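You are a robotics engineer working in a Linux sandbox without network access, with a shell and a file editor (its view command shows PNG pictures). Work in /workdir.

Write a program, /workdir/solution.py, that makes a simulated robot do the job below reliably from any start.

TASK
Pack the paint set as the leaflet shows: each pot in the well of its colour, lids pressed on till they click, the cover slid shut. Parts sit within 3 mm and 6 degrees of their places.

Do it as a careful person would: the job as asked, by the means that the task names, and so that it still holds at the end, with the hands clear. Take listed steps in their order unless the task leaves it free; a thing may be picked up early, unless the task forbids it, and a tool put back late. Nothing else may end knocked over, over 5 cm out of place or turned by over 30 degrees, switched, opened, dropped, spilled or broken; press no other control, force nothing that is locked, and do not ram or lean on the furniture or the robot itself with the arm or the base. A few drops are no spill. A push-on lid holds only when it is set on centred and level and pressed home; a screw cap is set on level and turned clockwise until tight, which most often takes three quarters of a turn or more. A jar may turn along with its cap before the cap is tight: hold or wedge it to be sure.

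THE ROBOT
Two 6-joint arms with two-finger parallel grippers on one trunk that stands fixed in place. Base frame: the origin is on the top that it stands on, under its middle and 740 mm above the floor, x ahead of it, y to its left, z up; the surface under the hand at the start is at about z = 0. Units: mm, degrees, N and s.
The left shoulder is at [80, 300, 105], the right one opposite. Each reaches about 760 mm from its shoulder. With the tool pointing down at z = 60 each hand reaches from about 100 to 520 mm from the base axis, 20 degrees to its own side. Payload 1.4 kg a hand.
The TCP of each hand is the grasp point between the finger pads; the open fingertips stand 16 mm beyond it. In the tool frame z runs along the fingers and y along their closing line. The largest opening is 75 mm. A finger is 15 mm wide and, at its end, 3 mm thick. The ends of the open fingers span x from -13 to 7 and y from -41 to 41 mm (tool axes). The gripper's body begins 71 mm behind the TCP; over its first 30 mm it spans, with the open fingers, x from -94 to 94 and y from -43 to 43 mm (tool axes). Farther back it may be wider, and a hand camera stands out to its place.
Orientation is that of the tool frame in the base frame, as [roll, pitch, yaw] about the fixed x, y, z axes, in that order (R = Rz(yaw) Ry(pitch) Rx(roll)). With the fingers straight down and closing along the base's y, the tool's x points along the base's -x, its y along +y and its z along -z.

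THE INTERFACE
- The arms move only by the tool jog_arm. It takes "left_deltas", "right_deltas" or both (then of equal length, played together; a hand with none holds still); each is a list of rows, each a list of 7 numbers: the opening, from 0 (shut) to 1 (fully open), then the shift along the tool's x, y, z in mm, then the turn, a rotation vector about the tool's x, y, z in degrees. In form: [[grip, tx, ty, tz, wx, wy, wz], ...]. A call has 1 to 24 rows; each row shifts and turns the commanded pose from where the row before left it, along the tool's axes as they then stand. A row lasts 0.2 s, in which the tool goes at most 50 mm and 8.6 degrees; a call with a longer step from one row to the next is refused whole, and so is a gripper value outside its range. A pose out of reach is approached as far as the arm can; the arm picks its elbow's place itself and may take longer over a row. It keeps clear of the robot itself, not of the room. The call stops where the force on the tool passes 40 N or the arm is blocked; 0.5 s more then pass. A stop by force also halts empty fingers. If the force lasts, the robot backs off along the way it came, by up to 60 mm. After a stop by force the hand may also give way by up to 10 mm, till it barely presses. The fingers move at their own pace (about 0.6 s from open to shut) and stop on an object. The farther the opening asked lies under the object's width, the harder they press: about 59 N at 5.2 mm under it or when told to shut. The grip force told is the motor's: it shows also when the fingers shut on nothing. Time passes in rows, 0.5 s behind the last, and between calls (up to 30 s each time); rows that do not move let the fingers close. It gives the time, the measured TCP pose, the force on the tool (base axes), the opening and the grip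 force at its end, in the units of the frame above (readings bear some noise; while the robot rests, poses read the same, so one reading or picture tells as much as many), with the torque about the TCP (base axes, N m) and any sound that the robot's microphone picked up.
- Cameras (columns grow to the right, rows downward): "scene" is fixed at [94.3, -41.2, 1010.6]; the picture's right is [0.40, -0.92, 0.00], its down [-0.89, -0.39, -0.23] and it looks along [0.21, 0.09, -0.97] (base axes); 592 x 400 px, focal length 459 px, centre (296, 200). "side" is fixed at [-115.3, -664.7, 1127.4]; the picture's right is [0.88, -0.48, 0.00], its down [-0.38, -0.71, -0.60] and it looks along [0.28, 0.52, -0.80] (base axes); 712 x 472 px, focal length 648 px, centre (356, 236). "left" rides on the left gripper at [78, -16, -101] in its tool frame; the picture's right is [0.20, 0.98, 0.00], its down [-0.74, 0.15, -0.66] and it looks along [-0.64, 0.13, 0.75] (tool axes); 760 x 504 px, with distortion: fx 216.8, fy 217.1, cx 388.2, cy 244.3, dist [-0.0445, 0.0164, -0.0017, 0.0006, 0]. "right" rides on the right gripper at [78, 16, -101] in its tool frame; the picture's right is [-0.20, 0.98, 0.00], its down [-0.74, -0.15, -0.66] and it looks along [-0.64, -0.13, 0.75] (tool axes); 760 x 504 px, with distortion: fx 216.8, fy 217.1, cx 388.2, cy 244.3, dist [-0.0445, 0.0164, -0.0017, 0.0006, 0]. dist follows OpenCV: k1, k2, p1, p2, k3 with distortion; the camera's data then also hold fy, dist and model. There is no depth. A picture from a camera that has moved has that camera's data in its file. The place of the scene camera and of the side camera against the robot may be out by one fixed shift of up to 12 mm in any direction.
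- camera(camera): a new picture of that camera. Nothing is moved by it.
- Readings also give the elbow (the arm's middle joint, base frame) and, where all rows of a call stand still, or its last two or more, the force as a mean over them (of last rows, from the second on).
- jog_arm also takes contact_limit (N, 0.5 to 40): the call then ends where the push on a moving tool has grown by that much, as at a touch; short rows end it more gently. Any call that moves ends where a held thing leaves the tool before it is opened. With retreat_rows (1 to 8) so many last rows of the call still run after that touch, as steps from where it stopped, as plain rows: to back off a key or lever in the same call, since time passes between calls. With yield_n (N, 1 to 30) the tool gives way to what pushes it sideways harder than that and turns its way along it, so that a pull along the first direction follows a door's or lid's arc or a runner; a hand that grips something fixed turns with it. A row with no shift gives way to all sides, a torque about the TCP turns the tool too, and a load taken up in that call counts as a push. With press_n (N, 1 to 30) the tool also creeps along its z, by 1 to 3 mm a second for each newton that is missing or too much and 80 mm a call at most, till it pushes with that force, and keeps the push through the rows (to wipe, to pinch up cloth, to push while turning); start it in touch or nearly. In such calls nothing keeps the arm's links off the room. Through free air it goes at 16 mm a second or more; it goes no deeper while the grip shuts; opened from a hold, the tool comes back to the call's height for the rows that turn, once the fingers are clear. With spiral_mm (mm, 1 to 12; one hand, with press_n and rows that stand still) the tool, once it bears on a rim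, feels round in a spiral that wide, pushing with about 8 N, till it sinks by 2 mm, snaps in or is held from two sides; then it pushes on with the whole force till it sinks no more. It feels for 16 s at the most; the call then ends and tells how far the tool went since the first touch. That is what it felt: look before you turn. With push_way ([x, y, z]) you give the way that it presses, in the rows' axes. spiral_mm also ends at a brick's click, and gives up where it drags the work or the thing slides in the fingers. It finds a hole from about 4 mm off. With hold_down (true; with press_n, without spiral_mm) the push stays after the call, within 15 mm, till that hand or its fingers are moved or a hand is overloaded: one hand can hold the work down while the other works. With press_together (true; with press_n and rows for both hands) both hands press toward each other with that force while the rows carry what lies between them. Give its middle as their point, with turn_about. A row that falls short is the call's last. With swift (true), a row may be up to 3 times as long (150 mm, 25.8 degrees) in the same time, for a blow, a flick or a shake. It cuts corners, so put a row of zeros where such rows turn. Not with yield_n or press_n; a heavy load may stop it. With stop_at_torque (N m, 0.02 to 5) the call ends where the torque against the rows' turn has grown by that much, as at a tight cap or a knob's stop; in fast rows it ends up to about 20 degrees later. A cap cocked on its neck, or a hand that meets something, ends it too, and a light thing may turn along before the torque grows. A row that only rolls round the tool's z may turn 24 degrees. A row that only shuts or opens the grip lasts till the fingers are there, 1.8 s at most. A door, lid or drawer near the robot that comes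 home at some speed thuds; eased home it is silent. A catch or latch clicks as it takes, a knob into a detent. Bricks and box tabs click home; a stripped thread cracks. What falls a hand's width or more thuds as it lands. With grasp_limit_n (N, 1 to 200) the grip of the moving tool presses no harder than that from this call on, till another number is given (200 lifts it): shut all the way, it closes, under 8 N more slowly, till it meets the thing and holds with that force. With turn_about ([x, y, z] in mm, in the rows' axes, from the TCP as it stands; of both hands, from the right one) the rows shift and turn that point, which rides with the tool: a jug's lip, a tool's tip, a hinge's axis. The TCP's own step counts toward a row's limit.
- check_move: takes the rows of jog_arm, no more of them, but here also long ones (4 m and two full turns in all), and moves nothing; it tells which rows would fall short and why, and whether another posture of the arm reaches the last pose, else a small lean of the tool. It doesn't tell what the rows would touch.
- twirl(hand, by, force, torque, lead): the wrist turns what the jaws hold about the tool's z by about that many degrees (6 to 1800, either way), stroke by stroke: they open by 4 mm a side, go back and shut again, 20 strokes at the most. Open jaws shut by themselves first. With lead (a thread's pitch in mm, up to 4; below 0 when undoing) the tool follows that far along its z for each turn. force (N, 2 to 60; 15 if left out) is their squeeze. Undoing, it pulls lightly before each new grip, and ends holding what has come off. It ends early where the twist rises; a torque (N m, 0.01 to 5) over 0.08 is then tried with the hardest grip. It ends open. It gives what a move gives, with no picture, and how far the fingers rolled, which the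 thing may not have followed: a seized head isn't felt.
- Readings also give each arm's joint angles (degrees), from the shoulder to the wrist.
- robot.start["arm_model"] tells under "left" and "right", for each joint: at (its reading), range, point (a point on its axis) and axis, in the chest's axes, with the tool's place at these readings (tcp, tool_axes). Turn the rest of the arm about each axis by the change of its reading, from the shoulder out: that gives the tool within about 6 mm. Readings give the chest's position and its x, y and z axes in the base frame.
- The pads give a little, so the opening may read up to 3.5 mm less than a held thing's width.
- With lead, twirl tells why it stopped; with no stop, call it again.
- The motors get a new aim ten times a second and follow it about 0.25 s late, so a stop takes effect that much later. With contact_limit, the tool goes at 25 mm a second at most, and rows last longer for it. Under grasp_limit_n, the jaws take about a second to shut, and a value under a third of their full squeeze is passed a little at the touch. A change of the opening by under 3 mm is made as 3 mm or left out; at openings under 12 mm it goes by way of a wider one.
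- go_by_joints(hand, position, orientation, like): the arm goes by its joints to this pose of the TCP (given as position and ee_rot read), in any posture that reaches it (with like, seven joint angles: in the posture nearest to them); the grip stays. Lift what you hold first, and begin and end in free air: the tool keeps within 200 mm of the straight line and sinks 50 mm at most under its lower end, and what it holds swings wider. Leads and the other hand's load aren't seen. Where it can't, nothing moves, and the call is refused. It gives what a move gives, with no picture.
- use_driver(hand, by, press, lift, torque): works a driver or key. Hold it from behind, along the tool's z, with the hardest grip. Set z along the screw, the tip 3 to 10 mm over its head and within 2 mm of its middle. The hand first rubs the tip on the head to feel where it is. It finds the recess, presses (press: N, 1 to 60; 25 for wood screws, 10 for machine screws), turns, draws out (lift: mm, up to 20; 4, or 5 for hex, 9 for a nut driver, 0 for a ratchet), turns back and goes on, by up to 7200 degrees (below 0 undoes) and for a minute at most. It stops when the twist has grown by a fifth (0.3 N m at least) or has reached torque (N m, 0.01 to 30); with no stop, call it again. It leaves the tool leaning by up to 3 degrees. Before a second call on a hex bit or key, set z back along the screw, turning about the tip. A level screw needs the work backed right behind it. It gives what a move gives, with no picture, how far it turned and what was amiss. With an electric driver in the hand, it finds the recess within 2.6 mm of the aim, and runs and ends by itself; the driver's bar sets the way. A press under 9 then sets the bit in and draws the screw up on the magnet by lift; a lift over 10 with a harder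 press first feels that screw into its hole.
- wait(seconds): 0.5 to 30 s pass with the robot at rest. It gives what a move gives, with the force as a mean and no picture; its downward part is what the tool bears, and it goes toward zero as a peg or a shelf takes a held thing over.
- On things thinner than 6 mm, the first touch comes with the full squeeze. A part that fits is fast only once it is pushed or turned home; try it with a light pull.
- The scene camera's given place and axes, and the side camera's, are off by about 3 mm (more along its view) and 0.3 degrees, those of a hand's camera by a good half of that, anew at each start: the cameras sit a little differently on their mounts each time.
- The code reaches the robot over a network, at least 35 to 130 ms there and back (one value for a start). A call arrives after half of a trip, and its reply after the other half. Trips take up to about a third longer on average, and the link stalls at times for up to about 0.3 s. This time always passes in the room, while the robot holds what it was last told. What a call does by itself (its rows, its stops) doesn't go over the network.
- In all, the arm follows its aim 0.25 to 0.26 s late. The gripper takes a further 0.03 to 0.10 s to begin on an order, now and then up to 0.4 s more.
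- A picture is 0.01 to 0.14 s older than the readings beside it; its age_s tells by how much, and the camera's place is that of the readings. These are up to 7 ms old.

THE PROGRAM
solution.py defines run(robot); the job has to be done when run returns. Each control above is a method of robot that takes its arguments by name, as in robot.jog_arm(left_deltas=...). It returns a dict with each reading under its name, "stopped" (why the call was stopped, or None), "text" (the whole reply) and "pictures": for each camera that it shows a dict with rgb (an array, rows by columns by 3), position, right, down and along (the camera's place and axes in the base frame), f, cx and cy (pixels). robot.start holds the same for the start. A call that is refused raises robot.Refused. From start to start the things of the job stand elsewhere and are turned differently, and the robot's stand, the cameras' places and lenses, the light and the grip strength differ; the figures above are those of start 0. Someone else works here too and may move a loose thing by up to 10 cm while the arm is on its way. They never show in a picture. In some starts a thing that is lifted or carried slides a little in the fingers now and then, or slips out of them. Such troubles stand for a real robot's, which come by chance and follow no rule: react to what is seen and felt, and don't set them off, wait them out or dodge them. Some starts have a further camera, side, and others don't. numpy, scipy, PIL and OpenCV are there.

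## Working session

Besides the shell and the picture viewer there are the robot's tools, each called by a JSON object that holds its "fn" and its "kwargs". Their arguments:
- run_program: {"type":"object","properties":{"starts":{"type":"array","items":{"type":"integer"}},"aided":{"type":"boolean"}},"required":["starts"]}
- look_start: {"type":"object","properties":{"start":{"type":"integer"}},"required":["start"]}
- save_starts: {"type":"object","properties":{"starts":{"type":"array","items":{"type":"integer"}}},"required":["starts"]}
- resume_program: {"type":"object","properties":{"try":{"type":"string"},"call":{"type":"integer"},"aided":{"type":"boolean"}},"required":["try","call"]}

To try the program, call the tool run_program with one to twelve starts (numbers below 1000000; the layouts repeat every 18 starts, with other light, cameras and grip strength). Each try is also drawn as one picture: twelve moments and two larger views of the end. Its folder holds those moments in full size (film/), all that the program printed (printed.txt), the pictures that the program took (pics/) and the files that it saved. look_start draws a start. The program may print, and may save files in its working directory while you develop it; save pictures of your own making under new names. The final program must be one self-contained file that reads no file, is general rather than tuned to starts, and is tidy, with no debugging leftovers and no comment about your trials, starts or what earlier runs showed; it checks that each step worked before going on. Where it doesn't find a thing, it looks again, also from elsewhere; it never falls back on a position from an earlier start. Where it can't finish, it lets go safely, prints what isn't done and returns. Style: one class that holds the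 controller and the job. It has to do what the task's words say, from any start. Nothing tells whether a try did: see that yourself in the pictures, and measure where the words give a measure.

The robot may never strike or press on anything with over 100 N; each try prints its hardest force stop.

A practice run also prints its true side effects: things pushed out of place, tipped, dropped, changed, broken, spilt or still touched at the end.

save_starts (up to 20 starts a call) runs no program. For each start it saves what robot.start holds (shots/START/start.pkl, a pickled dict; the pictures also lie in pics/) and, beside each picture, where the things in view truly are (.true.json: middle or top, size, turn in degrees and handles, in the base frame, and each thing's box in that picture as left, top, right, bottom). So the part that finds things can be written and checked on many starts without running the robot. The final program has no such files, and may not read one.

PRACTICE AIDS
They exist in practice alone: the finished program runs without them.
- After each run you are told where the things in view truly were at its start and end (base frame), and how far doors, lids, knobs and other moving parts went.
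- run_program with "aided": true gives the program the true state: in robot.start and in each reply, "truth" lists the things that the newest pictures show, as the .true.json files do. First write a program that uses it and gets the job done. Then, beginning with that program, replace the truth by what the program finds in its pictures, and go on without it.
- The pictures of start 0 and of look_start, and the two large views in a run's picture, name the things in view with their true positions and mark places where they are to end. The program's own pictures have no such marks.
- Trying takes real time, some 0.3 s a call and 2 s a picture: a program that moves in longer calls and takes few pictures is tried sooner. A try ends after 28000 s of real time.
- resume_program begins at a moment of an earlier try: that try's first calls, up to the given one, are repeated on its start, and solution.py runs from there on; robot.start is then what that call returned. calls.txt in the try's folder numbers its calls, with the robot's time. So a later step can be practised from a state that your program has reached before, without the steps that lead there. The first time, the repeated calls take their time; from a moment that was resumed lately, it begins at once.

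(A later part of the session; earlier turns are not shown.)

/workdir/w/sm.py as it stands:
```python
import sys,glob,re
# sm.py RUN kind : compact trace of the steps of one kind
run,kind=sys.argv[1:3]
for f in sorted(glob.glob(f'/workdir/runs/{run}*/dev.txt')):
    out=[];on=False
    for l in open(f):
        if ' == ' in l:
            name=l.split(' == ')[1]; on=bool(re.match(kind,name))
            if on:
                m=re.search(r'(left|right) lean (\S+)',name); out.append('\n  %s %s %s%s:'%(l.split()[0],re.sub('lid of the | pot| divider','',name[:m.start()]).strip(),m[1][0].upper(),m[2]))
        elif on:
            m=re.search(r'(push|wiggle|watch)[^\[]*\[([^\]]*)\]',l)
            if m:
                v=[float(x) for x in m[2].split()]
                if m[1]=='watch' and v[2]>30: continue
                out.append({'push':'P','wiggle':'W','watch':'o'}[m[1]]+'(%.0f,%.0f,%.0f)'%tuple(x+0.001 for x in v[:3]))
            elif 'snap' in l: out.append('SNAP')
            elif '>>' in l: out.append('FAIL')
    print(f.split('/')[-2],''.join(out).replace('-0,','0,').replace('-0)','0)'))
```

```bash
cd /workdir; awk '$1>=385 && $1<=500' runs/034_start107/dev.txt | cut -c1-190 | sed 's/ trim.*//' | head -70
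```

```text
385   watch [-3.   3.  35.9  0.6  0.7 -0.1] case 655 0.87 1.1 | load 42 0.98 [-0.4 -0.   1.6 -0.3 -0.   0. ] k0 [0. 3. 3.] w 31.3
387   watch [ -2.9  -0.8  19.   -0.2 -14.6   0.4] case 625 0.86 1.1 | load 42 0.95 [-0.1 -0.1  1.1 -0.4 -0.1  0. ] k0 [0. 2. 3.] w 31.3
388   push [ -3.3  -1.1   4.9  -0.1 -14.7  -0. ] F [1.1, 0.1, 5.5]
389   push [ 1.6 -0.2  0.7  0.3 -0.   0.1] F [-2.5, 1.1, 1.9]
390   push [ 0.7 -0.8 -0.6  0.1 -0.  -0.3] F [3.2, -1.7, 13.9]
391   !! jog_arm None snap []
391   push [ 1.1 -0.3 -1.7 -0.2 -0.   0.1] F [4.0, -1.8, 18.2]
394 # mark cover
394 == cover right lean 18 hold 0 val 0.91 from [ 246 -728    0   21] goal None case [ 332 -374    1 -165]
396   spot cover OK 298 0.94 [ 4.6 -9.3 -0.5 -0.3 -0.3 -0.3] z -0.5
398   spot cover OK 278 0.93 [ 0.  -0.3 -0.3  0.  -0.2  0. ] z -0.7
402   load 248 0.95 [0.  0.2 0.8 0.  0.1 0.1] k0 [0. 1. 1.] w 13.3
404   watch [168.5  -0.5  22.6  -0.2   0.5  -0.7] case 643 0.82 1.8 | load 248 0.94 [-0.1  0.1  0.8 -0.1  0.   0.1] k0 [0. 1. 1.] w 13.3
406   watch [168.4  -4.4  13.   -5.6   0.6   0.3] case 727 0.82 1.7 | load 248 0.97 [-0.1  0.1  0.8 -0.1  0.   0. ] k0 [0. 1. 1.] w 13.3
407   push [168.1  -0.4   6.   -0.9  -0.9  -0.4] F [-1.3, 0.3, 8.1]
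408   watch [168.8  -1.2   6.6  -2.2  -2.2  -1.1] case 656 0.78 1.5 | load 250 0.96 [ 0.7 -0.3  0.9 -1.3 -1.5 -0.3] k0 [ 0. 16. 16.] w 13.3
410   watch [168.3  -1.6  16.9   3.9   1.1  -0.6] case 625 0.82 1.0 | load 249 0.95 [ 0.7 -0.3  0.9 -1.3 -1.5 -0.3] k0 [ 0. 17. 17.] w 13.3
411   push [167.1  -1.9   5.3  -0.4  -0.6  -0.2] F [-3.3, 2.0, 6.4]
412   watch [168.3  -2.6   7.7  -4.2  -0.2   0.3] case 663 0.8 1.6 | load 253 0.74 [ 1.  -1.8  1.9 -5.5 -1.3  0.2] SLIDk2 [ 0. 57. 60.] w 13.3
414   spot case OK 679 0.81 [-0.1  0.3  3.3  0.2  0.3 -0.1] z 1.8
414   watch [167.8  -2.6  10.4  -5.1   0.5  -0.1] case 679 0.81 0.6 | load 251 0.96 [ 0.6 -1.5  0.9 -5.7 -1.6 -0.3] SLIDk1 [ 99. 101. 101.] w 13.3
415   push [168.4   0.4   5.2  -0.8  -1.   -0.6] F [-1.0, 1.2, 8.9]
416   watch [169.2  -0.5   6.8  -2.   -2.   -0.5] case 619 0.81 0.4 | load 252 0.95 [ 1.3 -1.8  0.9 -6.9 -2.8 -0. ] SLIDk2 [ 99. 114. 114.] w 13.6
418   watch [168.4  -0.8  16.3   3.9   0.8  -0.4] case 564 0.81 0.7 | load 252 0.96 [ 0.9 -1.8  0.8 -7.  -2.9 -0.2] SLIDk1 [132. 132. 132.] w 13.6
419   push [167.5   1.    5.8   0.2  -0.8  -0.2] F [-3.9, 2.4, 7.8]
420   watch [168.1  -0.2   6.6  -4.6  -0.8  -0.2] case 620 0.79 1.0 | load 250 0.95 [  1.   -3.5   0.2 -12.3  -3.2  -0.3] SLIDk2 [ 35. 146. 147.] w 13.6
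422   spot case OK 615 0.76 [ 0.1  0.7  3.6  0.3  0.3 -0.3] z 1.4
422   watch [166.3  -0.8   9.7  -4.9   1.3   0.4] case 615 0.76 1.3 | load 255 0.96 [  0.3  -3.4   0.  -12.2  -2.1  -0.4] SLIDk1 [144. 144. 144.] w 13.3
423   push [164.8   3.7   6.2  -0.2  -0.1  -0.3] F [-3.1, 3.0, 6.5]
424   spot case OK 545 0.78 [ 0.1 -0.  -3.8 -0.4 -0.4  0.9] z -2.3
424   watch [165.9   0.3   8.6  -1.5  -1.   -1.3] case 545 0.78 2.2 | load 250 0.96 [  1.1  -3.9  -0.1 -13.9  -3.4  -0.4] SLIDk2 [131. 150. 150.] w 13.6
424 >> cover: the cover does not go into its place
432 == cover right lean 6 hold 0 val 0.91 from [ 160 -502    0  135] goal None case [ 333 -374   -2 -164]
434   spot cover OK 285 0.74 [-1.7 -0.5  2.4  0.3  0.3  0.2] z 2.4
436   spot cover OK 273 0.95 [-0.5 -0.1  0.2  0.3  0.1  0.2] z 2.6
440   load 247 0.95 [-0.3 -0.3  0.8 -0.1  0.4 -0. ] k0 [0. 1. 1.] w 13.3
442   spot case OK 751 0.82 [-1.4  0.3  3.4  0.5  0.4  0.1] z 1.0
442   watch [168.4   0.3  21.   -0.3  -0.3  -0.3] case 751 0.82 1.4 | load 247 0.94 [-0.3 -0.3  0.8 -0.1  0.4 -0. ] k0 [0. 1. 1.] w 13.3
444   watch [168.3  -3.6  12.8  -5.2   0.8   0.4] case 783 0.85 2.1 | load 247 0.92 [-0.2 -0.3  0.8 -0.1  0.5 -0. ] k0 [0. 1. 1.] w 13.3
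445   push [168.3   0.8   6.7  -0.1  -1.   -0.2] F [-0.1, -2.8, 5.7]
446   watch [169.5   0.3   7.5  -1.2  -2.2  -0.7] case 696 0.8 0.9 | load 248 0.93 [ 0.5 -0.6  1.  -1.  -0.8 -0.2] k0 [ 0.  9. 10.] w 13.3
448   watch [168.7  -0.4  16.5   4.3   0.3  -0.1] case 744 0.82 1.1 | load 248 0.94 [ 0.4 -0.6  0.9 -1.  -0.9 -0.2] k0 [ 0. 11. 11.] w 13.3
449   push [168.3   0.1   5.7   0.1  -1.2   0.2] F [-4.7, 2.1, 6.4]
450   watch [168.6  -0.6   6.3  -3.7  -1.3   0.1] case 719 0.81 0.9 | load 247 0.97 [ 0.4 -1.5  1.4 -4.8 -1.1 -0.1] SLIDk2 [ 0. 68. 69.] w 13.3
452   watch [167.2  -1.4  12.9  -4.9   0.6   0.3] case 771 0.84 0.5 | load 247 0.98 [ 0.3 -1.5  1.4 -4.8 -1.1 -0.1] SLIDk1 [77. 77. 77.] w 13.3
453   push [168.3   0.7   7.2  -0.4  -0.9  -0.6] F [0.0, -0.3, 8.1]
454   watch [168.6   0.1   7.6  -1.6  -1.4  -0.9] case 703 0.8 0.7 | load 246 0.96 [ 0.5 -1.7  1.5 -5.9 -1.8 -0.2] SLIDk1 [73. 83. 83.] w 13.3
456   watch [168.4  -0.6  16.7   4.    0.7  -0.6] case 717 0.81 0.6 | load 246 0.94 [ 0.5 -1.7  1.5 -5.9 -1.8 -0.2] SLIDk1 [69. 80. 80.] w 13.3
457   push [167.6  -0.7   6.   -0.3  -0.7  -0.1] F [-2.7, 2.7, 7.9]
458   watch [167.9  -1.5   6.4  -5.1  -0.5  -0. ] case 711 0.8 0.6 | load 249 0.98 [  0.4  -2.9   1.9 -10.8  -1.5  -0.2] SLIDk2 [ 31. 122. 123.] w 13.3
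460   watch [167.8  -1.7  13.   -4.7   0.9   0.5] case 741 0.82 1.4 | load 249 0.96 [  0.3  -2.8   1.9 -10.8  -1.5  -0.2] SLIDk1 [123. 123. 123.] w 13.3
461   push [167.   -0.1   5.9  -0.9  -0.9  -0.6] F [-1.6, 0.1, 10.4]
462   watch [167.5  -0.4   6.3  -2.1  -2.2  -0.8] case 673 0.78 1.5 | load 249 0.97 [  0.9  -3.1   1.9 -11.9  -2.9   0. ] SLIDk1 [109. 119. 118.] w 13.6
462 >> cover: the cover does not go into its place
470 == cover right lean 24 hold 0 val 0.64 from [ 162 -502    0  135] goal None case [ 333 -375    1 -164]
472   spot cover OK 297 0.96 [-2.5 -0.6  2.4  0.6  0.3 -0.1] z 2.4
474   spot cover OK 281 0.97 [ 0.5  1.3 -0.2 -0.   0.1 -0.2] z 2.2
478   load 251 0.96 [-0.3 -0.2  0.6  0.1  0.5  0.1] k0 [0. 0. 0.] w 13.3
480   watch [168.6  -1.8  22.8  -0.2  -0.1   0.6] case 551 0.82 0.9 | load 251 0.96 [-0.4 -0.3  0.7  0.   0.5  0.1] k0 [0. 0. 1.] w 13.3
482   watch [169.3  -5.   11.9  -5.7   0.5   0.1] case 664 0.79 0.6 | load 251 0.96 [-0.4 -0.3  0.7  0.   0.5  0. ] k0 [0. 1. 1.] w 13.3
483   push [169.9   0.9   5.7  -0.5  -1.6  -0.1] F [-3.8, 0.5, 5.4]
484   watch [170.8   0.2   6.8  -1.8  -2.8  -0.6] case 579 0.79 0.9 | load 250 0.93 [ 0.2 -0.7  0.8 -1.4 -0.9 -0.2] k0 [ 0. 18. 19.] w 13.3
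486   watch [170.4  -0.1  16.6   4.    0.7  -0.2] case 540 0.81 0.4 | load 250 0.94 [ 0.3 -0.7  0.8 -1.4 -0.8 -0.1] k0 [ 0. 18. 18.] w 13.3
487   push [169.5   0.6   5.1   0.2  -1.6  -0. ] F [-4.3, 1.6, 5.6]
488   watch [169.6   0.3   6.5  -3.7  -1.5   0.1] case 584 0.77 0.9 | load 248 0.96 [ 0.3 -1.7  0.8 -5.8 -0.8 -0. ] SLIDk2 [  0. 112. 113.] w 13.3
490   spot case OK 576 0.78 [ 0.3  1.2  3.   0.4  0.3 -0.3] z 1.2
490   watch [166.8  -2.2  12.1  -5.1   0.5   0.4] case 576 0.78 1.6 | load 248 0.96 [ 0.2 -1.7  0.8 -5.8 -0.8 -0.1] SLIDk1 [117. 117. 117.] w 13.3
491   push [166.3   2.2   6.3  -0.6  -0.5  -0.2] F [-3.7, 1.9, 7.0]
492   spot case OK 552 0.77 [-0.2 -0.8 -3.8 -0.5 -0.4  0.5] z -2.5
492   watch [167.3   0.6   8.7  -2.1  -0.6  -1. ] case 552 0.77 1.7 | load 250 0.95 [ 0.6 -2.1  0.8 -7.7 -1.4 -0.2] SLIDk2 [ 89. 115. 115.] w 13.3
```

```bash
cd /workdir; python w/sm.py 034 'lid' | cut -c1-260; grep -h "calibrated\|shift" runs/034*/dev.txt | cut -c1-110
```

```text
034_start102 
  231 red L24:o(4,-1,20)P(3,1,6)P(-1,1,2)P(0,0,1)P(1,1,0)SNAPP(1,0,-1)
  251 yellow L12:o(6,2,19)o(3,-2,15)P(4,0,7)P(-2,1,1)P(-1,1,0)SNAPP(-1,1,-1)
  272 green L24:o(5,1,21)P(4,0,5)P(0,2,1)P(1,1,0)P(1,1,-1)SNAPP(1,0,-2)
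  292 blue L18:o(-4,-1,19)P(-3,1,5)P(2,0,1)P(2,0,1)P(2,0,0)SNAPP(2,0,-1)
034_start103 
  309 red L12:o(-2,1,16)P(-4,0,6)P(1,0,1)P(1,-1,0)P(1,-1,-1)SNAPP(0,-1,-2)
  329 yellow R24:o(-3,-1,15)P(-4,0,6)P(2,-1,4)P(2,0,-1)P(2,0,-1)P(2,0,-2)P(2,0,-3)SNAPP(2,0,-4)
  356 green R18:o(-2,-3,14)o(-5,-1,15)P(-3,-1,4)P(2,-1,0)P(1,0,-1)P(1,0,-1)P(1,0,-1)SNAPP(1,0,-3)
  379 blue R30:o(2,2,21)o(4,0,17)P(4,0,7)P(-1,0,2)P(1,-1,1)P(1,0,0)P(0,0,0)SNAPP(0,0,-2)
034_start104 
  221 red R18:o(-4,3,14)o(-5,0,20)P(-4,2,7)P(1,0,2)P(1,-1,1)SNAPP(1,0,0)
  242 yellow R6:o(5,-2,16)o(4,0,19)P(4,-1,6)P(-1,1,2)P(-1,1,0)SNAPP(-1,1,-1)
  264 green R-24:o(3,1,20)P(3,-2,7)P(-2,-1,1)P(-3,0,0)SNAPP(-3,0,-1)
  283 blue R12:o(4,-1,17)P(3,1,6)P(-2,1,3)P(0,1,1)SNAPP(-1,1,0)
034_start107 
  313 red R12:o(-3,2,20)o(-5,1,15)P(-4,0,5)P(2,0,1)P(1,0,0)P(2,0,0)SNAPP(1,0,-2)
  335 yellow R12:o(6,-2,19)o(3,2,16)P(3,0,5)P(-1,-1,2)P(0,-1,0)SNAPP(0,-1,-1)
  356 green R18:o(6,1,18)P(4,0,7)P(-1,0,2)P(0,0,0)SNAPP(0,-1,-1)
  375 blue R0:o(-3,-1,19)P(-3,-1,5)P(2,0,1)P(1,-1,-1)SNAPP(1,0,-2)
034_start90 
  223 red L18:o(4,-1,18)P(4,1,8)P(-1,0,2)P(-1,0,0)SNAPP(0,0,-1)
  242 yellow R30:
  264 yellow R38:o(3,-1,20)P(4,0,6)P(0,-2,2)P(1,0,0)P(1,0,-1)P(2,-1,-1)P(5,-2,-2)P(13,-6,-3)P(2,0,22)o(-8,7,21)o(4,1,13)P(5,-1,8)P(-1,0,2)P(1,2,0)P(1,2,-1)P(2,2,-2)P(3,2,-2)P(6,2,-2)P(2,0,22)o(-5,-2,27)o(2,1,14)P(2,3,10)P(3,-2,7)P(2,-2,22)FAIL
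  311 yellow L12:o(6,0,19)P(4,0,7)P(-1,1,1)P(0,0,0)P(-1,2,-1)SNAPP(1,0,-2)
  336 green L6:o(-3,1,17)P(-2,1,6)P(2,0,1)P(1,1,0)P(1,1,0)SNAPP(1,0,-2)
  356 blue L12:o(-4,-1,18)P(-4,-1,5)P(2,3,6)P(0,0,24)o(-4,1,19)P(-4,-1,5)P(4,1,6)P(0,1,23)o(-5,0,19)P(-4,0,5)P(1,0,1)P(2,0,1)P(2,0,0)SNAPP(2,0,-1)
034_start91 
  216 red R24:o(-3,2,17)o(-4,1,18)P(-3,0,5)P(2,0,2)P(2,0,1)P(2,0,1)SNAPP(1,0,-1)
  238 yellow R18:o(6,0,21)P(4,2,8)P(-1,1,2)P(0,1,1)P(0,0,0)SNAPP(1,0,-1)
  258 green R-8:o(5,-1,17)P(2,-2,7)P(-2,1,2)P(-2,1,1)P(-3,1,0)P(-3,1,-1)SNAPP(-3,1,-2)
  279 blue R18:o(5,0,19)P(4,1,7)P(-2,0,2)P(0,0,0)P(0,0,0)SNAPP(0,0,-1)
034_start92 
  310 red R30:o(4,0,20)P(4,1,6)P(-1,1,3)P(0,0,1)P(0,1,1)SNAPP(0,1,-1)
  332 yellow R12:o(-3,0,17)P(-3,0,4)P(1,0,0)P(1,0,-1)P(1,1,-2)SNAPP(1,0,-3)
  352 green R6:o(-4,-1,19)P(-5,-1,6)P(0,1,0)P(0,1,-1)P(0,1,-1)SNAPP(0,1,-3)
  372 blue L12:o(-3,-1,18)P(-4,0,5)P(1,0,0)P(1,0,-1)P(1,-1,-2)SNAPP(0,-1,-3)
034_start93 
  267 red L24:o(4,1,19)P(3,0,7)P(-1,1,3)P(0,-1,2)P(-1,1,1)SNAPP(0,-1,0)
  287 yellow L30:o(4,1,19)P(4,0,9)P(-1,0,3)P(0,0,1)P(0,-1,1)SNAPP(9,2,-1)
  307 green L30:o(4,1,21)P(3,1,6)P(-1,0,2)P(0,-1,1)P(0,0,1)P(1,-1,0)SNAPP(9,2,-1)
  328 blue R38:o(2,-1,20)P(3,1,9)P(-1,0,2)P(1,0,1)P(1,0,1)SNAPP(0,0,-1)
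27 calibrated left [-0.  -0.6  0.5 -1.4  2.3 -2.1] [-5.4 -8.2  1.3] [ 76.4 -16.  -99.2] 7
31 shift [ 1.  -1.1]
136 calibrated right [ 0.  -1.1  0.4 -0.1 -1.4 -0.9] [-0.6  3.5 -1.3] [ 75.6  14.7 -98. ] 7
55 calibrated left [-0.  -0.5  0.2 -2.9  0.9 -3.2] [-13.4  -4.9   3. ] [  77.6  -14.5 -102.1] 7
59 shift [-9.4  7.2]
222 calibrated right [ 0.  -1.1  0.4  1.9 -1.4 -3.9] [ 8.2  1.  -1.8] [  76.5   17.1 -101.3] 7
26 calibrated right [-0.  -0.6  0.5 -0.8 -0.3 -2.2] [-0.7  1.6  1.1] [  77.7   15.4 -101.5] 7
29 shift [-4.7  1. ]
89 calibrated right [-0.  -0.7  0.4 -1.9 -0.8 -0. ] [-1.7  8.   1.9] [  79.9   14.6 -101.4] 7
92 shift [-2.5  8.6]
36 calibrated left [ 0.  -0.7  0.4  1.   0.6  2. ] [ 3.9 -0.4 -1.5] [  78.3  -14.5 -101.2] 7
40 shift [ 5.2 -4.2]
264 calibrated right [-0.  -0.6  0.4  1.8  0.1 -1.2] [ 7.4 -1.2 -2.5] [  77.7   15.1 -102.7] 7
35 calibrated right [ 0.  -1.   0.4 -0.3  0.2 -3.5] [-1.6 -3.3  0.1] [  77.9   18.3 -102.4] 6
38 shift [-1.3 -0. ]
90 calibrated right [ 0.  -0.8  0.4  0.4 -1.  -2.4] [ 1.4  1.  -0.2] [  77.3   15.  -100.1] 7
94 shift [-4.6 -6.3]
131 calibrated left [ 0.  -0.8  0.3 -1.4  1.4  0.7] [-6.3 -3.4  0.9] [ 74.8 -16.2 -99.7] 7
43 calibrated left [-0.  -0.8  0.2 -2.4 -1.6 -5.1] [-11.    0.8   0.9] [  76.1  -15.7 -101.7] 7
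47 shift [-11.6  -0.5]
190 calibrated right [-0.  -0.8  0.2 -2.6 -2.3  2.6] [-11.6   8.5   1.1] [  76.5   15.9 -101.3] 6
```

```bash
cd /workdir; wc src/*; sed -n 1,330p src/p4_robot.py
```

```text
    9    42   328 src/p0_head.py
  194  1095  8444 src/p1_geom.py
  235  1746 11803 src/p2_shapes.py
  219  1683 12664 src/p3_vision.py
  873  5403 47474 src/p4_robot.py
 1530  9969 80713 total


# ---------------------------------------------------------------- the things of the job

FRICTION = np.array([0.25, 0.8, 0.65, 0.5, 0.45, 0.5])  # degrees by which each joint trails its command
USUAL_OFFSETS, OFFSET_SPREAD = np.array([0, -0.75, 0.4, 0, 0, 0]), np.array([0.5, 0.4, 0.5, 3.0, 3.0, 3.0])
FULL_WIDTH = 75.0
CRUISE = 66.0  # height of a load's underside on its way
SLIDE = 168.0  # how far out of its home the cover is laid on the case
PALM = box((-62, 12), (-62, 62), (-95, -55), DARK)
TIGHT = 0.25  # merit of a plan below which a better one is sought
LEANS = (-32, -24, -16, -8, 0, 6, 12, 18, 24, 30, 38)
LOOKOUTS = ((90, 90, 0), (15, 15, 0), (15, 15, 100), (15, 15, -100), (90, -70, 0), (-70, 90, 0),
            (90, 90, 100), (90, 90, -100), (130, 130, 0), (-30, -30, 0))  # swings of the two arms, and their roll
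SURE = {"rack": 0.8, "case": 0.7, "cover": 0.85, "brush": 0.86, "pot": 0.72, "lid": 0.89, "divider": 0.8}


def thing_of(name, kind, shape, grips, squeeze, ways=(), asides=(0,)):
    """A grip is a point, a heading and a width. A way is a row of poses in the case that ends at the thing's home.

    A thing in a tight spot may be taken with the hand aside, so that one closing finger draws it over.
    """
    x, y, z, heading, width, aside, lean = np.reshape([(*g, a, n) for g in grips for a in asides for n in LEANS], (-1, 7)).T
    return Record(name=name, kind=kind, shape=shape, holds=hold_at(x, y, z, heading, lean), widths=width,
                  asides=at(0, aside), openings=width + np.maximum(22, 2 * np.abs(aside) + 7), squeeze=squeeze,
                  liking=(1 - np.abs(lean - 8) / 120) * (1 - np.abs(aside) / 36), ways=np.array(ways),
                  pose=None, holder=None, seat=None)


def divider_of(name, shape, x, y, yaws, grips, twist):
    """A divider passes the lips of the case askew and is turned straight below them."""
    ways = [at(x, y, [CRUISE, 37, 37, FLOOR], yaw + side * twist * np.array([1, 1, 0, 0]))
            for yaw in yaws for side in (1, -1)]
    return thing_of(name, "divider", shape, grips, 200, ways)


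def paint_set():
    """The parts in the leaflet's order."""
    long = divider_shape(87.6, [(x, 3.6) for x in SLOT_X], WOOD)
    short = divider_shape(57.55, [(BRUSH_Y, 7.5)], ORANGE)
    yaws = (0, 180, 15, -15, 165, 195)
    parts = [divider_of("long divider", long, 0, SLOT_Y, (0, 180), [(-12, 0, 17, 0, 4), (12, 0, 17, 180, 4)], 14)]
    parts += [divider_of(f"short divider {k + 1}", short, x, 0, (90,), [(4, 0, 17, 0, 4), (8, 0, 17, 180, 4)], 20)
              for k, x in enumerate(SLOT_X)]
    parts += [thing_of(f"{name} pot", "pot", pot_shape(colour), [(0, 0, 23, 0, 30)], 30,
                       [at(x, WELL_Y, [CRUISE, 16, WELL_FLOOR], yaw) for yaw in yaws])
              for x, (name, colour) in zip(WELL_X, PAINTS.items())]
    parts += [thing_of("brush", "brush", brush_shape(), [(-20, 0, 8, 0, 12), (-21.5, 0, 8, 180, 12)], 30,
                       [at(0, BRUSH_Y, [CRUISE, 36, 23])])]
    parts += [thing_of(f"lid of the {name} pot", "lid", lid_shape(), [(0, 0, 8.5, 0, 32)], 40,
                       [at(x, WELL_Y, [CRUISE, 38, WELL_FLOOR + 25], yaw) @ turn(1, [0, tilt, 0])
                        for yaw in yaws for tilt in (15, -15)], (0, 18, -18))
              for x, name in zip(WELL_X, PAINTS)]
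    parts += [thing_of("cover", "cover", cover_shape(), [(0, 0, 13, 90, 12), (0, 0, 13, -90, 12)], 200,
                       [at(2 + np.array([SLIDE, SLIDE, -12, -5, 0]), 0, [CRUISE, SHELF, SHELF + 3, SHELF + 35, SHELF])])]
    return parts


def stances(thing, pose):
    """The poses of a thing that look the same as the given one."""
    return pose @ turn(2, np.arange(0, 360, thing.shape.period or 15))


def hover(tool, height):
    """Tool poses drawn back from a grip: a little straight up, and then along the fingers."""
    return raised(tool, 12) @ at(z=(height - 12) / tool[..., 2, 2])


# ---------------------------------------------------------------- the job

class Packer:
    """Controller of the two arms and the packing job."""

    def __init__(self, robot):
        self.robot, self.reply, self.clicked = robot, robot.start, False
        self.arms = [Record(name=name, side=side, links=arm_links(robot.start, name), command=read_pose(robot.start, name),
                            lens=inv(read_pose(robot.start, name)) @ camera_pose(robot.start["pictures"][name]),
                            offsets=USUAL_OFFSETS, shift=np.zeros(3), trim=np.zeros(3), drift=1.0,
                            width=FULL_WIDTH, load=None, calibrated=False)
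                     for side, name in enumerate(("left", "right"))]
        self.working, self.lost = None, True
        self.parts = paint_set()
        walls = [(0, side * 61.5, 41, heading, 7) for side in (-1, 1) for heading in (0, 180)]
        self.case = thing_of("case", "case", case_shape(), walls + [(-91.5, 0, 41, h, 7) for h in (-90, 90)], 200)
        self.rack = thing_of("rack", "rack", rack_shape(), [], 0)
        for k, divider in enumerate(self.parts[:4]):
            divider.holder, divider.seat = self.rack, at(0, -35 * k, 3)
        self.stand, self.bench = stand_solids([arm.links.base for arm in self.arms]), []
        self.scene_shift, self.sightings, self.failures, self.empty_places = np.eye(4), [], [], []

    # ------------------------------------------------------------ moving

    def angles(self, arm):
        """Joint angles as the motors read them, with the links' sag."""
        read = joint_angles(arm.links, read_pose(self.reply, arm.name))
        return read + sag(read)

    def tool(self, arm):
        """Where the tool truly is."""
        return at(*arm.shift) @ tool_pose(arm.links, self.angles(arm) + arm.offsets)

    def angles_for(self, arm, tools):
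        return joint_angles(arm.links, at(*-arm.shift) @ tools) - arm.offsets

    def opening(self, arm):
        return self.reply[arm.name + "_grip_width"]

    def jog(self, arm, steps, **options):
        rows = [[arm.width / FULL_WIDTH, *map(float, step)] for step in steps]
        self.reply = self.robot.jog_arm(**{arm.name + "_deltas": rows}, **options)
        self.clicked |= any(word in str(self.reply.get("heard")) for word in ("snap", "click"))

    def set_fingers(self, arm, width, **options):
        arm.width = width
        self.jog(arm, [np.zeros(6)], **options)

    def settle(self, arm):
        """Gives an arm in free air its own place as an absolute command, from which later steps count."""
        arm.command, arm.trim = read_pose(self.reply, arm.name), np.zeros(3)
        self.reply = self.robot.go_by_joints(
            hand=arm.name, position=arm.command[:3, 3].tolist(), like=self.reply[arm.name + "_joint angles"],
            orientation=Rotation.from_matrix(arm.command[:3, :3]).as_euler("xyz", degrees=True).tolist())

    def drive(self, arm, path):
        """Commands a row of joint angles."""
        path, steps = np.asarray(path), []
        for pose in tool_pose(arm.links, path - sag(path)):
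            step = six_of(inv(arm.command) @ pose)
            count = int(max(np.linalg.norm(step[:3]) / 48, np.linalg.norm(step[3:]) / 8.3)) + 1
            marks = motion(np.outer(np.arange(count + 1) / count, step))
            steps += list(six_of(inv(marks[:-1]) @ marks[1:]))
            arm.command = pose
        for first in range(0, len(steps), 24):
            self.jog(arm, steps[first:first + 24])
            if self.reply["stopped"] or "out of reach" in self.reply["text"]:
                arm.command = read_pose(self.reply, arm.name)
                raise RuntimeError(f"the {arm.name} arm stopped short ({self.reply['stopped'] or 'out of reach'})")

    def follow(self, arm, poses, touching=False):
        """Takes the tool through poses, leading each joint by its friction; misses in free air trim later moves."""
        path = self.angles_for(arm, at(*arm.trim) @ np.asarray(poses))
        within = room(arm.links, path) > -2
        if not within[len(path) // 3:].all():
            raise RuntimeError(f"a place is out of the {arm.name} arm's reach")
        path = path[within]
        steps = np.diff(np.vstack([self.angles(arm), path]), axis=0)
        arm.drift = min(1.0, arm.drift + np.abs(steps.sum(0)).max() / 30)
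        self.drive(arm, path + FRICTION * np.clip(steps / 0.02, -1, 1))
        miss = (poses[-1] - self.tool(arm))[:3, 3]
        if not touching:
            if np.linalg.norm(miss) > 18:
                raise RuntimeError(f"something holds the {arm.name} arm back")
            arm.trim = np.clip(arm.trim + 0.4 * np.clip(miss, -4, 4), -5, 5)

    def glide(self, arm, *goals, pace=15.0, touching=False):
        """Goes straight from one tool pose to the next, about pace mm a row."""
        start, poses = self.tool(arm), []
        for goal in goals:
            step = six_of(inv(start) @ goal)
            count = int(max(np.linalg.norm(step[:3]) / pace, np.linalg.norm(step[3:]) / (0.35 * pace))) + 2
            poses += list(start @ motion(np.outer(np.sin(np.arange(1, count + 1) / count * np.pi / 2), step)))
            start = goal
        self.follow(arm, poses, touching)

    def route(self, arm, goal):
        """Tool poses on a way to a goal that clears everything on the table."""
        start, solids = self.tool(arm), self.obstacles()
        centres, radii = hand_balls(arm.links, self.opening(arm) if arm.load else arm.width)
        if arm.load:
            points = apply(arm.in_hand, arm.load.shape.edges[::6, :3])
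            centres, radii = np.vstack([centres, points]), np.append(radii, np.full(len(points), 2.0))
        best = (-6, None)
        for height, dip in ((0, 0), (15, 0), (0, 50), (25, 50), (0, 120), (25, 120), (50, 0), (50, 200), (0, 300), (90, 300)):
            poses = arc(arm.links, start, goal, np.linspace(0, 1, 41), height, dip)
            angles = self.angles_for(arm, poses)
            margins = [(clearance(apply(poses, centres), solids, 60) - radii).min(1),
                       np.nan_to_num(body_gap(arm.links, angles)), 3 * room(arm.links, angles)]
            value = min(margin.min() - min(12, margin[0] - 1, margin[-1] - 1) for margin in margins)
            best = max(best, (value, poses), key=lambda entry: entry[0])
            if value >= 0:
                break
        if best[1] is None:
            raise RuntimeError(f"the {arm.name} arm finds no free way")
        return best[1]

    def travel(self, arm, goal):
        poses, arm.drift = self.route(arm, goal), 1.0
        steps = six_of(inv(poses[:-1]) @ poses[1:])
        length, angle = np.linalg.norm(steps.reshape(-1, 2, 3), axis=2).sum(0)
        count = int(max(length / 26, angle / 5.2)) + 2
        marks = (1 - np.cos(np.arange(1, count + 1) / count * np.pi)) / 2 * len(steps)
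        whole = np.minimum(marks.astype(int), len(steps) - 1)
        self.follow(arm, poses[whole] @ motion(steps[whole] * (marks - whole)[:, None]))

    def park(self, arm, outward=90, roll=0):
        """Draws an arm in and up, and then swings it to its own side; a roll turns its camera sideways."""
        side = np.sign(arm.links.base[1])
        for swivel, turned in ((bearing(arm.links, self.tool(arm)), 0), (outward * side, roll * side)):
            goal = at(*arm.links.base, 0, swivel) @ hold_at(190, 0, 185, 0, 18) @ turn(2, turned)
            if np.linalg.norm(six_of(inv(self.tool(arm)) @ goal)) > 25:
                self.travel(arm, goal)

    def engage(self, arm):
        """Makes an arm the one that works; the other one waits at its own side, with its elbow out of the way."""
        other = self.arms[1 - arm.side]
        if self.working is not arm:
            self.park(other)
            self.travel(other, at(*other.links.base, 0, 90 * np.sign(other.links.base[1])) @ hold_at(350, 0, 260, 0, 38))
        self.working = arm
        if not arm.calibrated:
            self.calibrate(arm)

    # ------------------------------------------------------------ what stands where

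    def place_of(self, thing):
        if thing.holder:
            return None if thing.holder.pose is None else thing.holder.pose @ thing.seat
        return thing.pose

    def shape(self, thing):
        """A thing's shape with all that it holds."""
        return joined(thing.shape, [(part.shape, part.seat) for part in self.parts if part.holder is thing])

    def standing(self, *ignored):
        """The things that are known to stand on the table or in one another."""
        ignored = [thing for thing in [*ignored, *(arm.load for arm in self.arms)] if thing]
        return [t for t in [self.case, self.rack] + self.parts if self.place_of(t) is not None
                and not any(other is t or other is t.holder for other in ignored)]

    def obstacles(self, *ignored):
        things = [solid for t in self.standing(*ignored) for solid in moved(self.place_of(t), t.shape.solids)]
        return self.stand + self.bench + things

    def taken_room(self, *ignored):
        """Blocks within which no further thing can stand."""
        return self.stand + self.bench + [block_of(t.shape, t.pose) for t in self.standing(*ignored) if not t.holder]

    # ------------------------------------------------------------ looking

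    def look(self, arm):
        picture = self.robot.camera(camera=arm.name)["pictures"][arm.name]
        tool = self.tool(arm)
        view = view_of(picture, tool @ arm.lens, moved(tool, finger_shape(self.opening(arm)).solids + [PALM]))
        view.tool, view.arm, view.angles, view.range = tool, arm, self.angles(arm), 420
        view.hiding = moved(tool @ arm.in_hand, arm.load.shape.solids) if arm.load else []
        view.drift, arm.drift = arm.drift, 0.2
        return view

    def look_from_above(self):
        picture = self.robot.camera(camera="scene")["pictures"]["scene"]
        view = view_of(picture, self.scene_shift @ camera_pose(picture))
        view.range = np.inf
        view.hiding = [solid for arm in self.arms for solid in arm_solids(joint_frames(arm.links, self.angles(arm)))]
        return view

    def locate(self, views, thing, least):
        """Takes a thing's place from the first picture that shows it surely, or else from the best one."""
        shape, blockers, best = self.shape(thing), self.taken_room(thing), (least, None)
        shunned = self.empty_places * (least < SURE[thing.kind])
        if thing.kind == "lid":  # cameras disagree on where a lid is, and in a glare a pot's top looks white too
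            shunned += [t.pose for t in self.standing(thing) if not t.shape.period and not t.holder]
        blockers += [moved(pose, [drum(44, 0, 9, OTHER)])[0] for pose in shunned]
        for view in views:
            near = lambda points: np.linalg.norm(points - view.eye, axis=1) < view.range
            for score, pose in find(view, shape, blockers + view.hiding, near):
                if view.range < np.inf and not shape.period:
                    score = 0.08 + (score + fit_edges(view, shape, pose, spread_of(4, 4, 6, 2, 2, 0), blockers).share) / 2
                best = max(best, (score, pose), key=lambda entry: entry[0])
            if best[0] > SURE[thing.kind]:
                if thing.kind in ("rack", "case", "cover"):
                    best = 1, fit_edges(view, shape, best[1], spread_of(3, 3, 3, 0.2, 0.2, 2), view.hiding).pose
                break
        thing.pose = None if best[1] is None else levelled(best[1])
        return best[1] is not None

    def furnish(self, view):
        """Places the fixtures by the rack, and finds the leaflet that leans somewhere behind it."""
        shape, spread = leaflet_shape(), spread_of(12, 16, 4, 0.3, 0.5, 2)
        fits = [fit_edges(view, shape, self.rack.pose @ at(x, y), spread, view.hiding)
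                for x, y in grid(range(190, 291, 25), range(-350, -130, 35))]
        leaflet = levelled(max(fits, key=lambda fit: fit.score).pose) @ at(-4)
        self.bench = moved(self.rack.pose, bench_solids()) + moved(leaflet, shape.solids)

    def survey(self):
        """Finds the things on the table, with the arms swung aside in turn; their cameras fill in what stays hidden."""
        loose = sorted((part for part in self.parts if not part.holder), key=lambda part: part.kind != "cover")
        missing = [self.rack] * (self.rack.pose is None) + [self.case] + loose
        overviews, close_views = [], []
        for *swings, roll in LOOKOUTS:
            for arm in sorted(self.arms, key=lambda arm: -swings[arm.side]):
                self.park(arm, swings[arm.side], roll)
            if not overviews:
                for thing in missing:
                    thing.pose = None
            overviews.append(self.look_from_above())
            for fresh in ([], self.arms):
                close_views += [self.look(arm) for arm in fresh if missing]
                while missing and self.locate(overviews + close_views, missing[0], SURE[missing[0].kind]):
                    if missing.pop(0) is self.rack:
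                        self.furnish(overviews[0])
            if not missing:
                break
        for thing in missing:
            if self.locate(overviews + close_views, thing, 0.62) and thing is self.rack:
                self.furnish(overviews[0])
        for arm in self.arms:
            self.park(arm)
        self.working = None

    def spot(self, view, thing, error, least=0.55):
        """Measures a thing that stands within about error mm of where it is believed, and tells if it is there."""
        shape, prior, slant = self.shape(thing), thing.pose, 0.7 * view.drift if view.arm.calibrated else 3.0
        spread = spread_of(error, error, min(error, 6 * slant), slant, slant, 0.3 * error * bool(shape.period))
        if thing.kind in ("pot", "lid", "brush"):
            prior, spread[2, 2] = levelled(prior, prior[2, 3]), (3 * view.drift) ** 2
        blockers = view.hiding + [solid for solid in self.obstacles(thing) if solid.colour != OTHER]
        starts = [None] + ([fit_colours(view, shape, prior, spread, blockers)[0]] if error > 4 else [])
        fit = max((fit_edges(view, shape, prior, spread, blockers, start) for start in starts), key=lambda f: f.score)
        if thing is self.case:
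            clear = fit.count > 120 and fit.share > 0.65
        else:
            clear = fit.share > np.interp(fit.count, (15, 35), (0.95, least))
        if not clear:
            return False
        thing.pose = fit.pose
        if thing.kind in ("case", "cover", "rack") and np.trace(fit.spread[3:, 3:]) < 0.1:
            self.sightings.append(Record(arm=view.arm, thing=thing.name, angles=view.angles, seen=inv(view.tool) @ fit.pose))
        return True

    def seek(self, view, thing, error):
```

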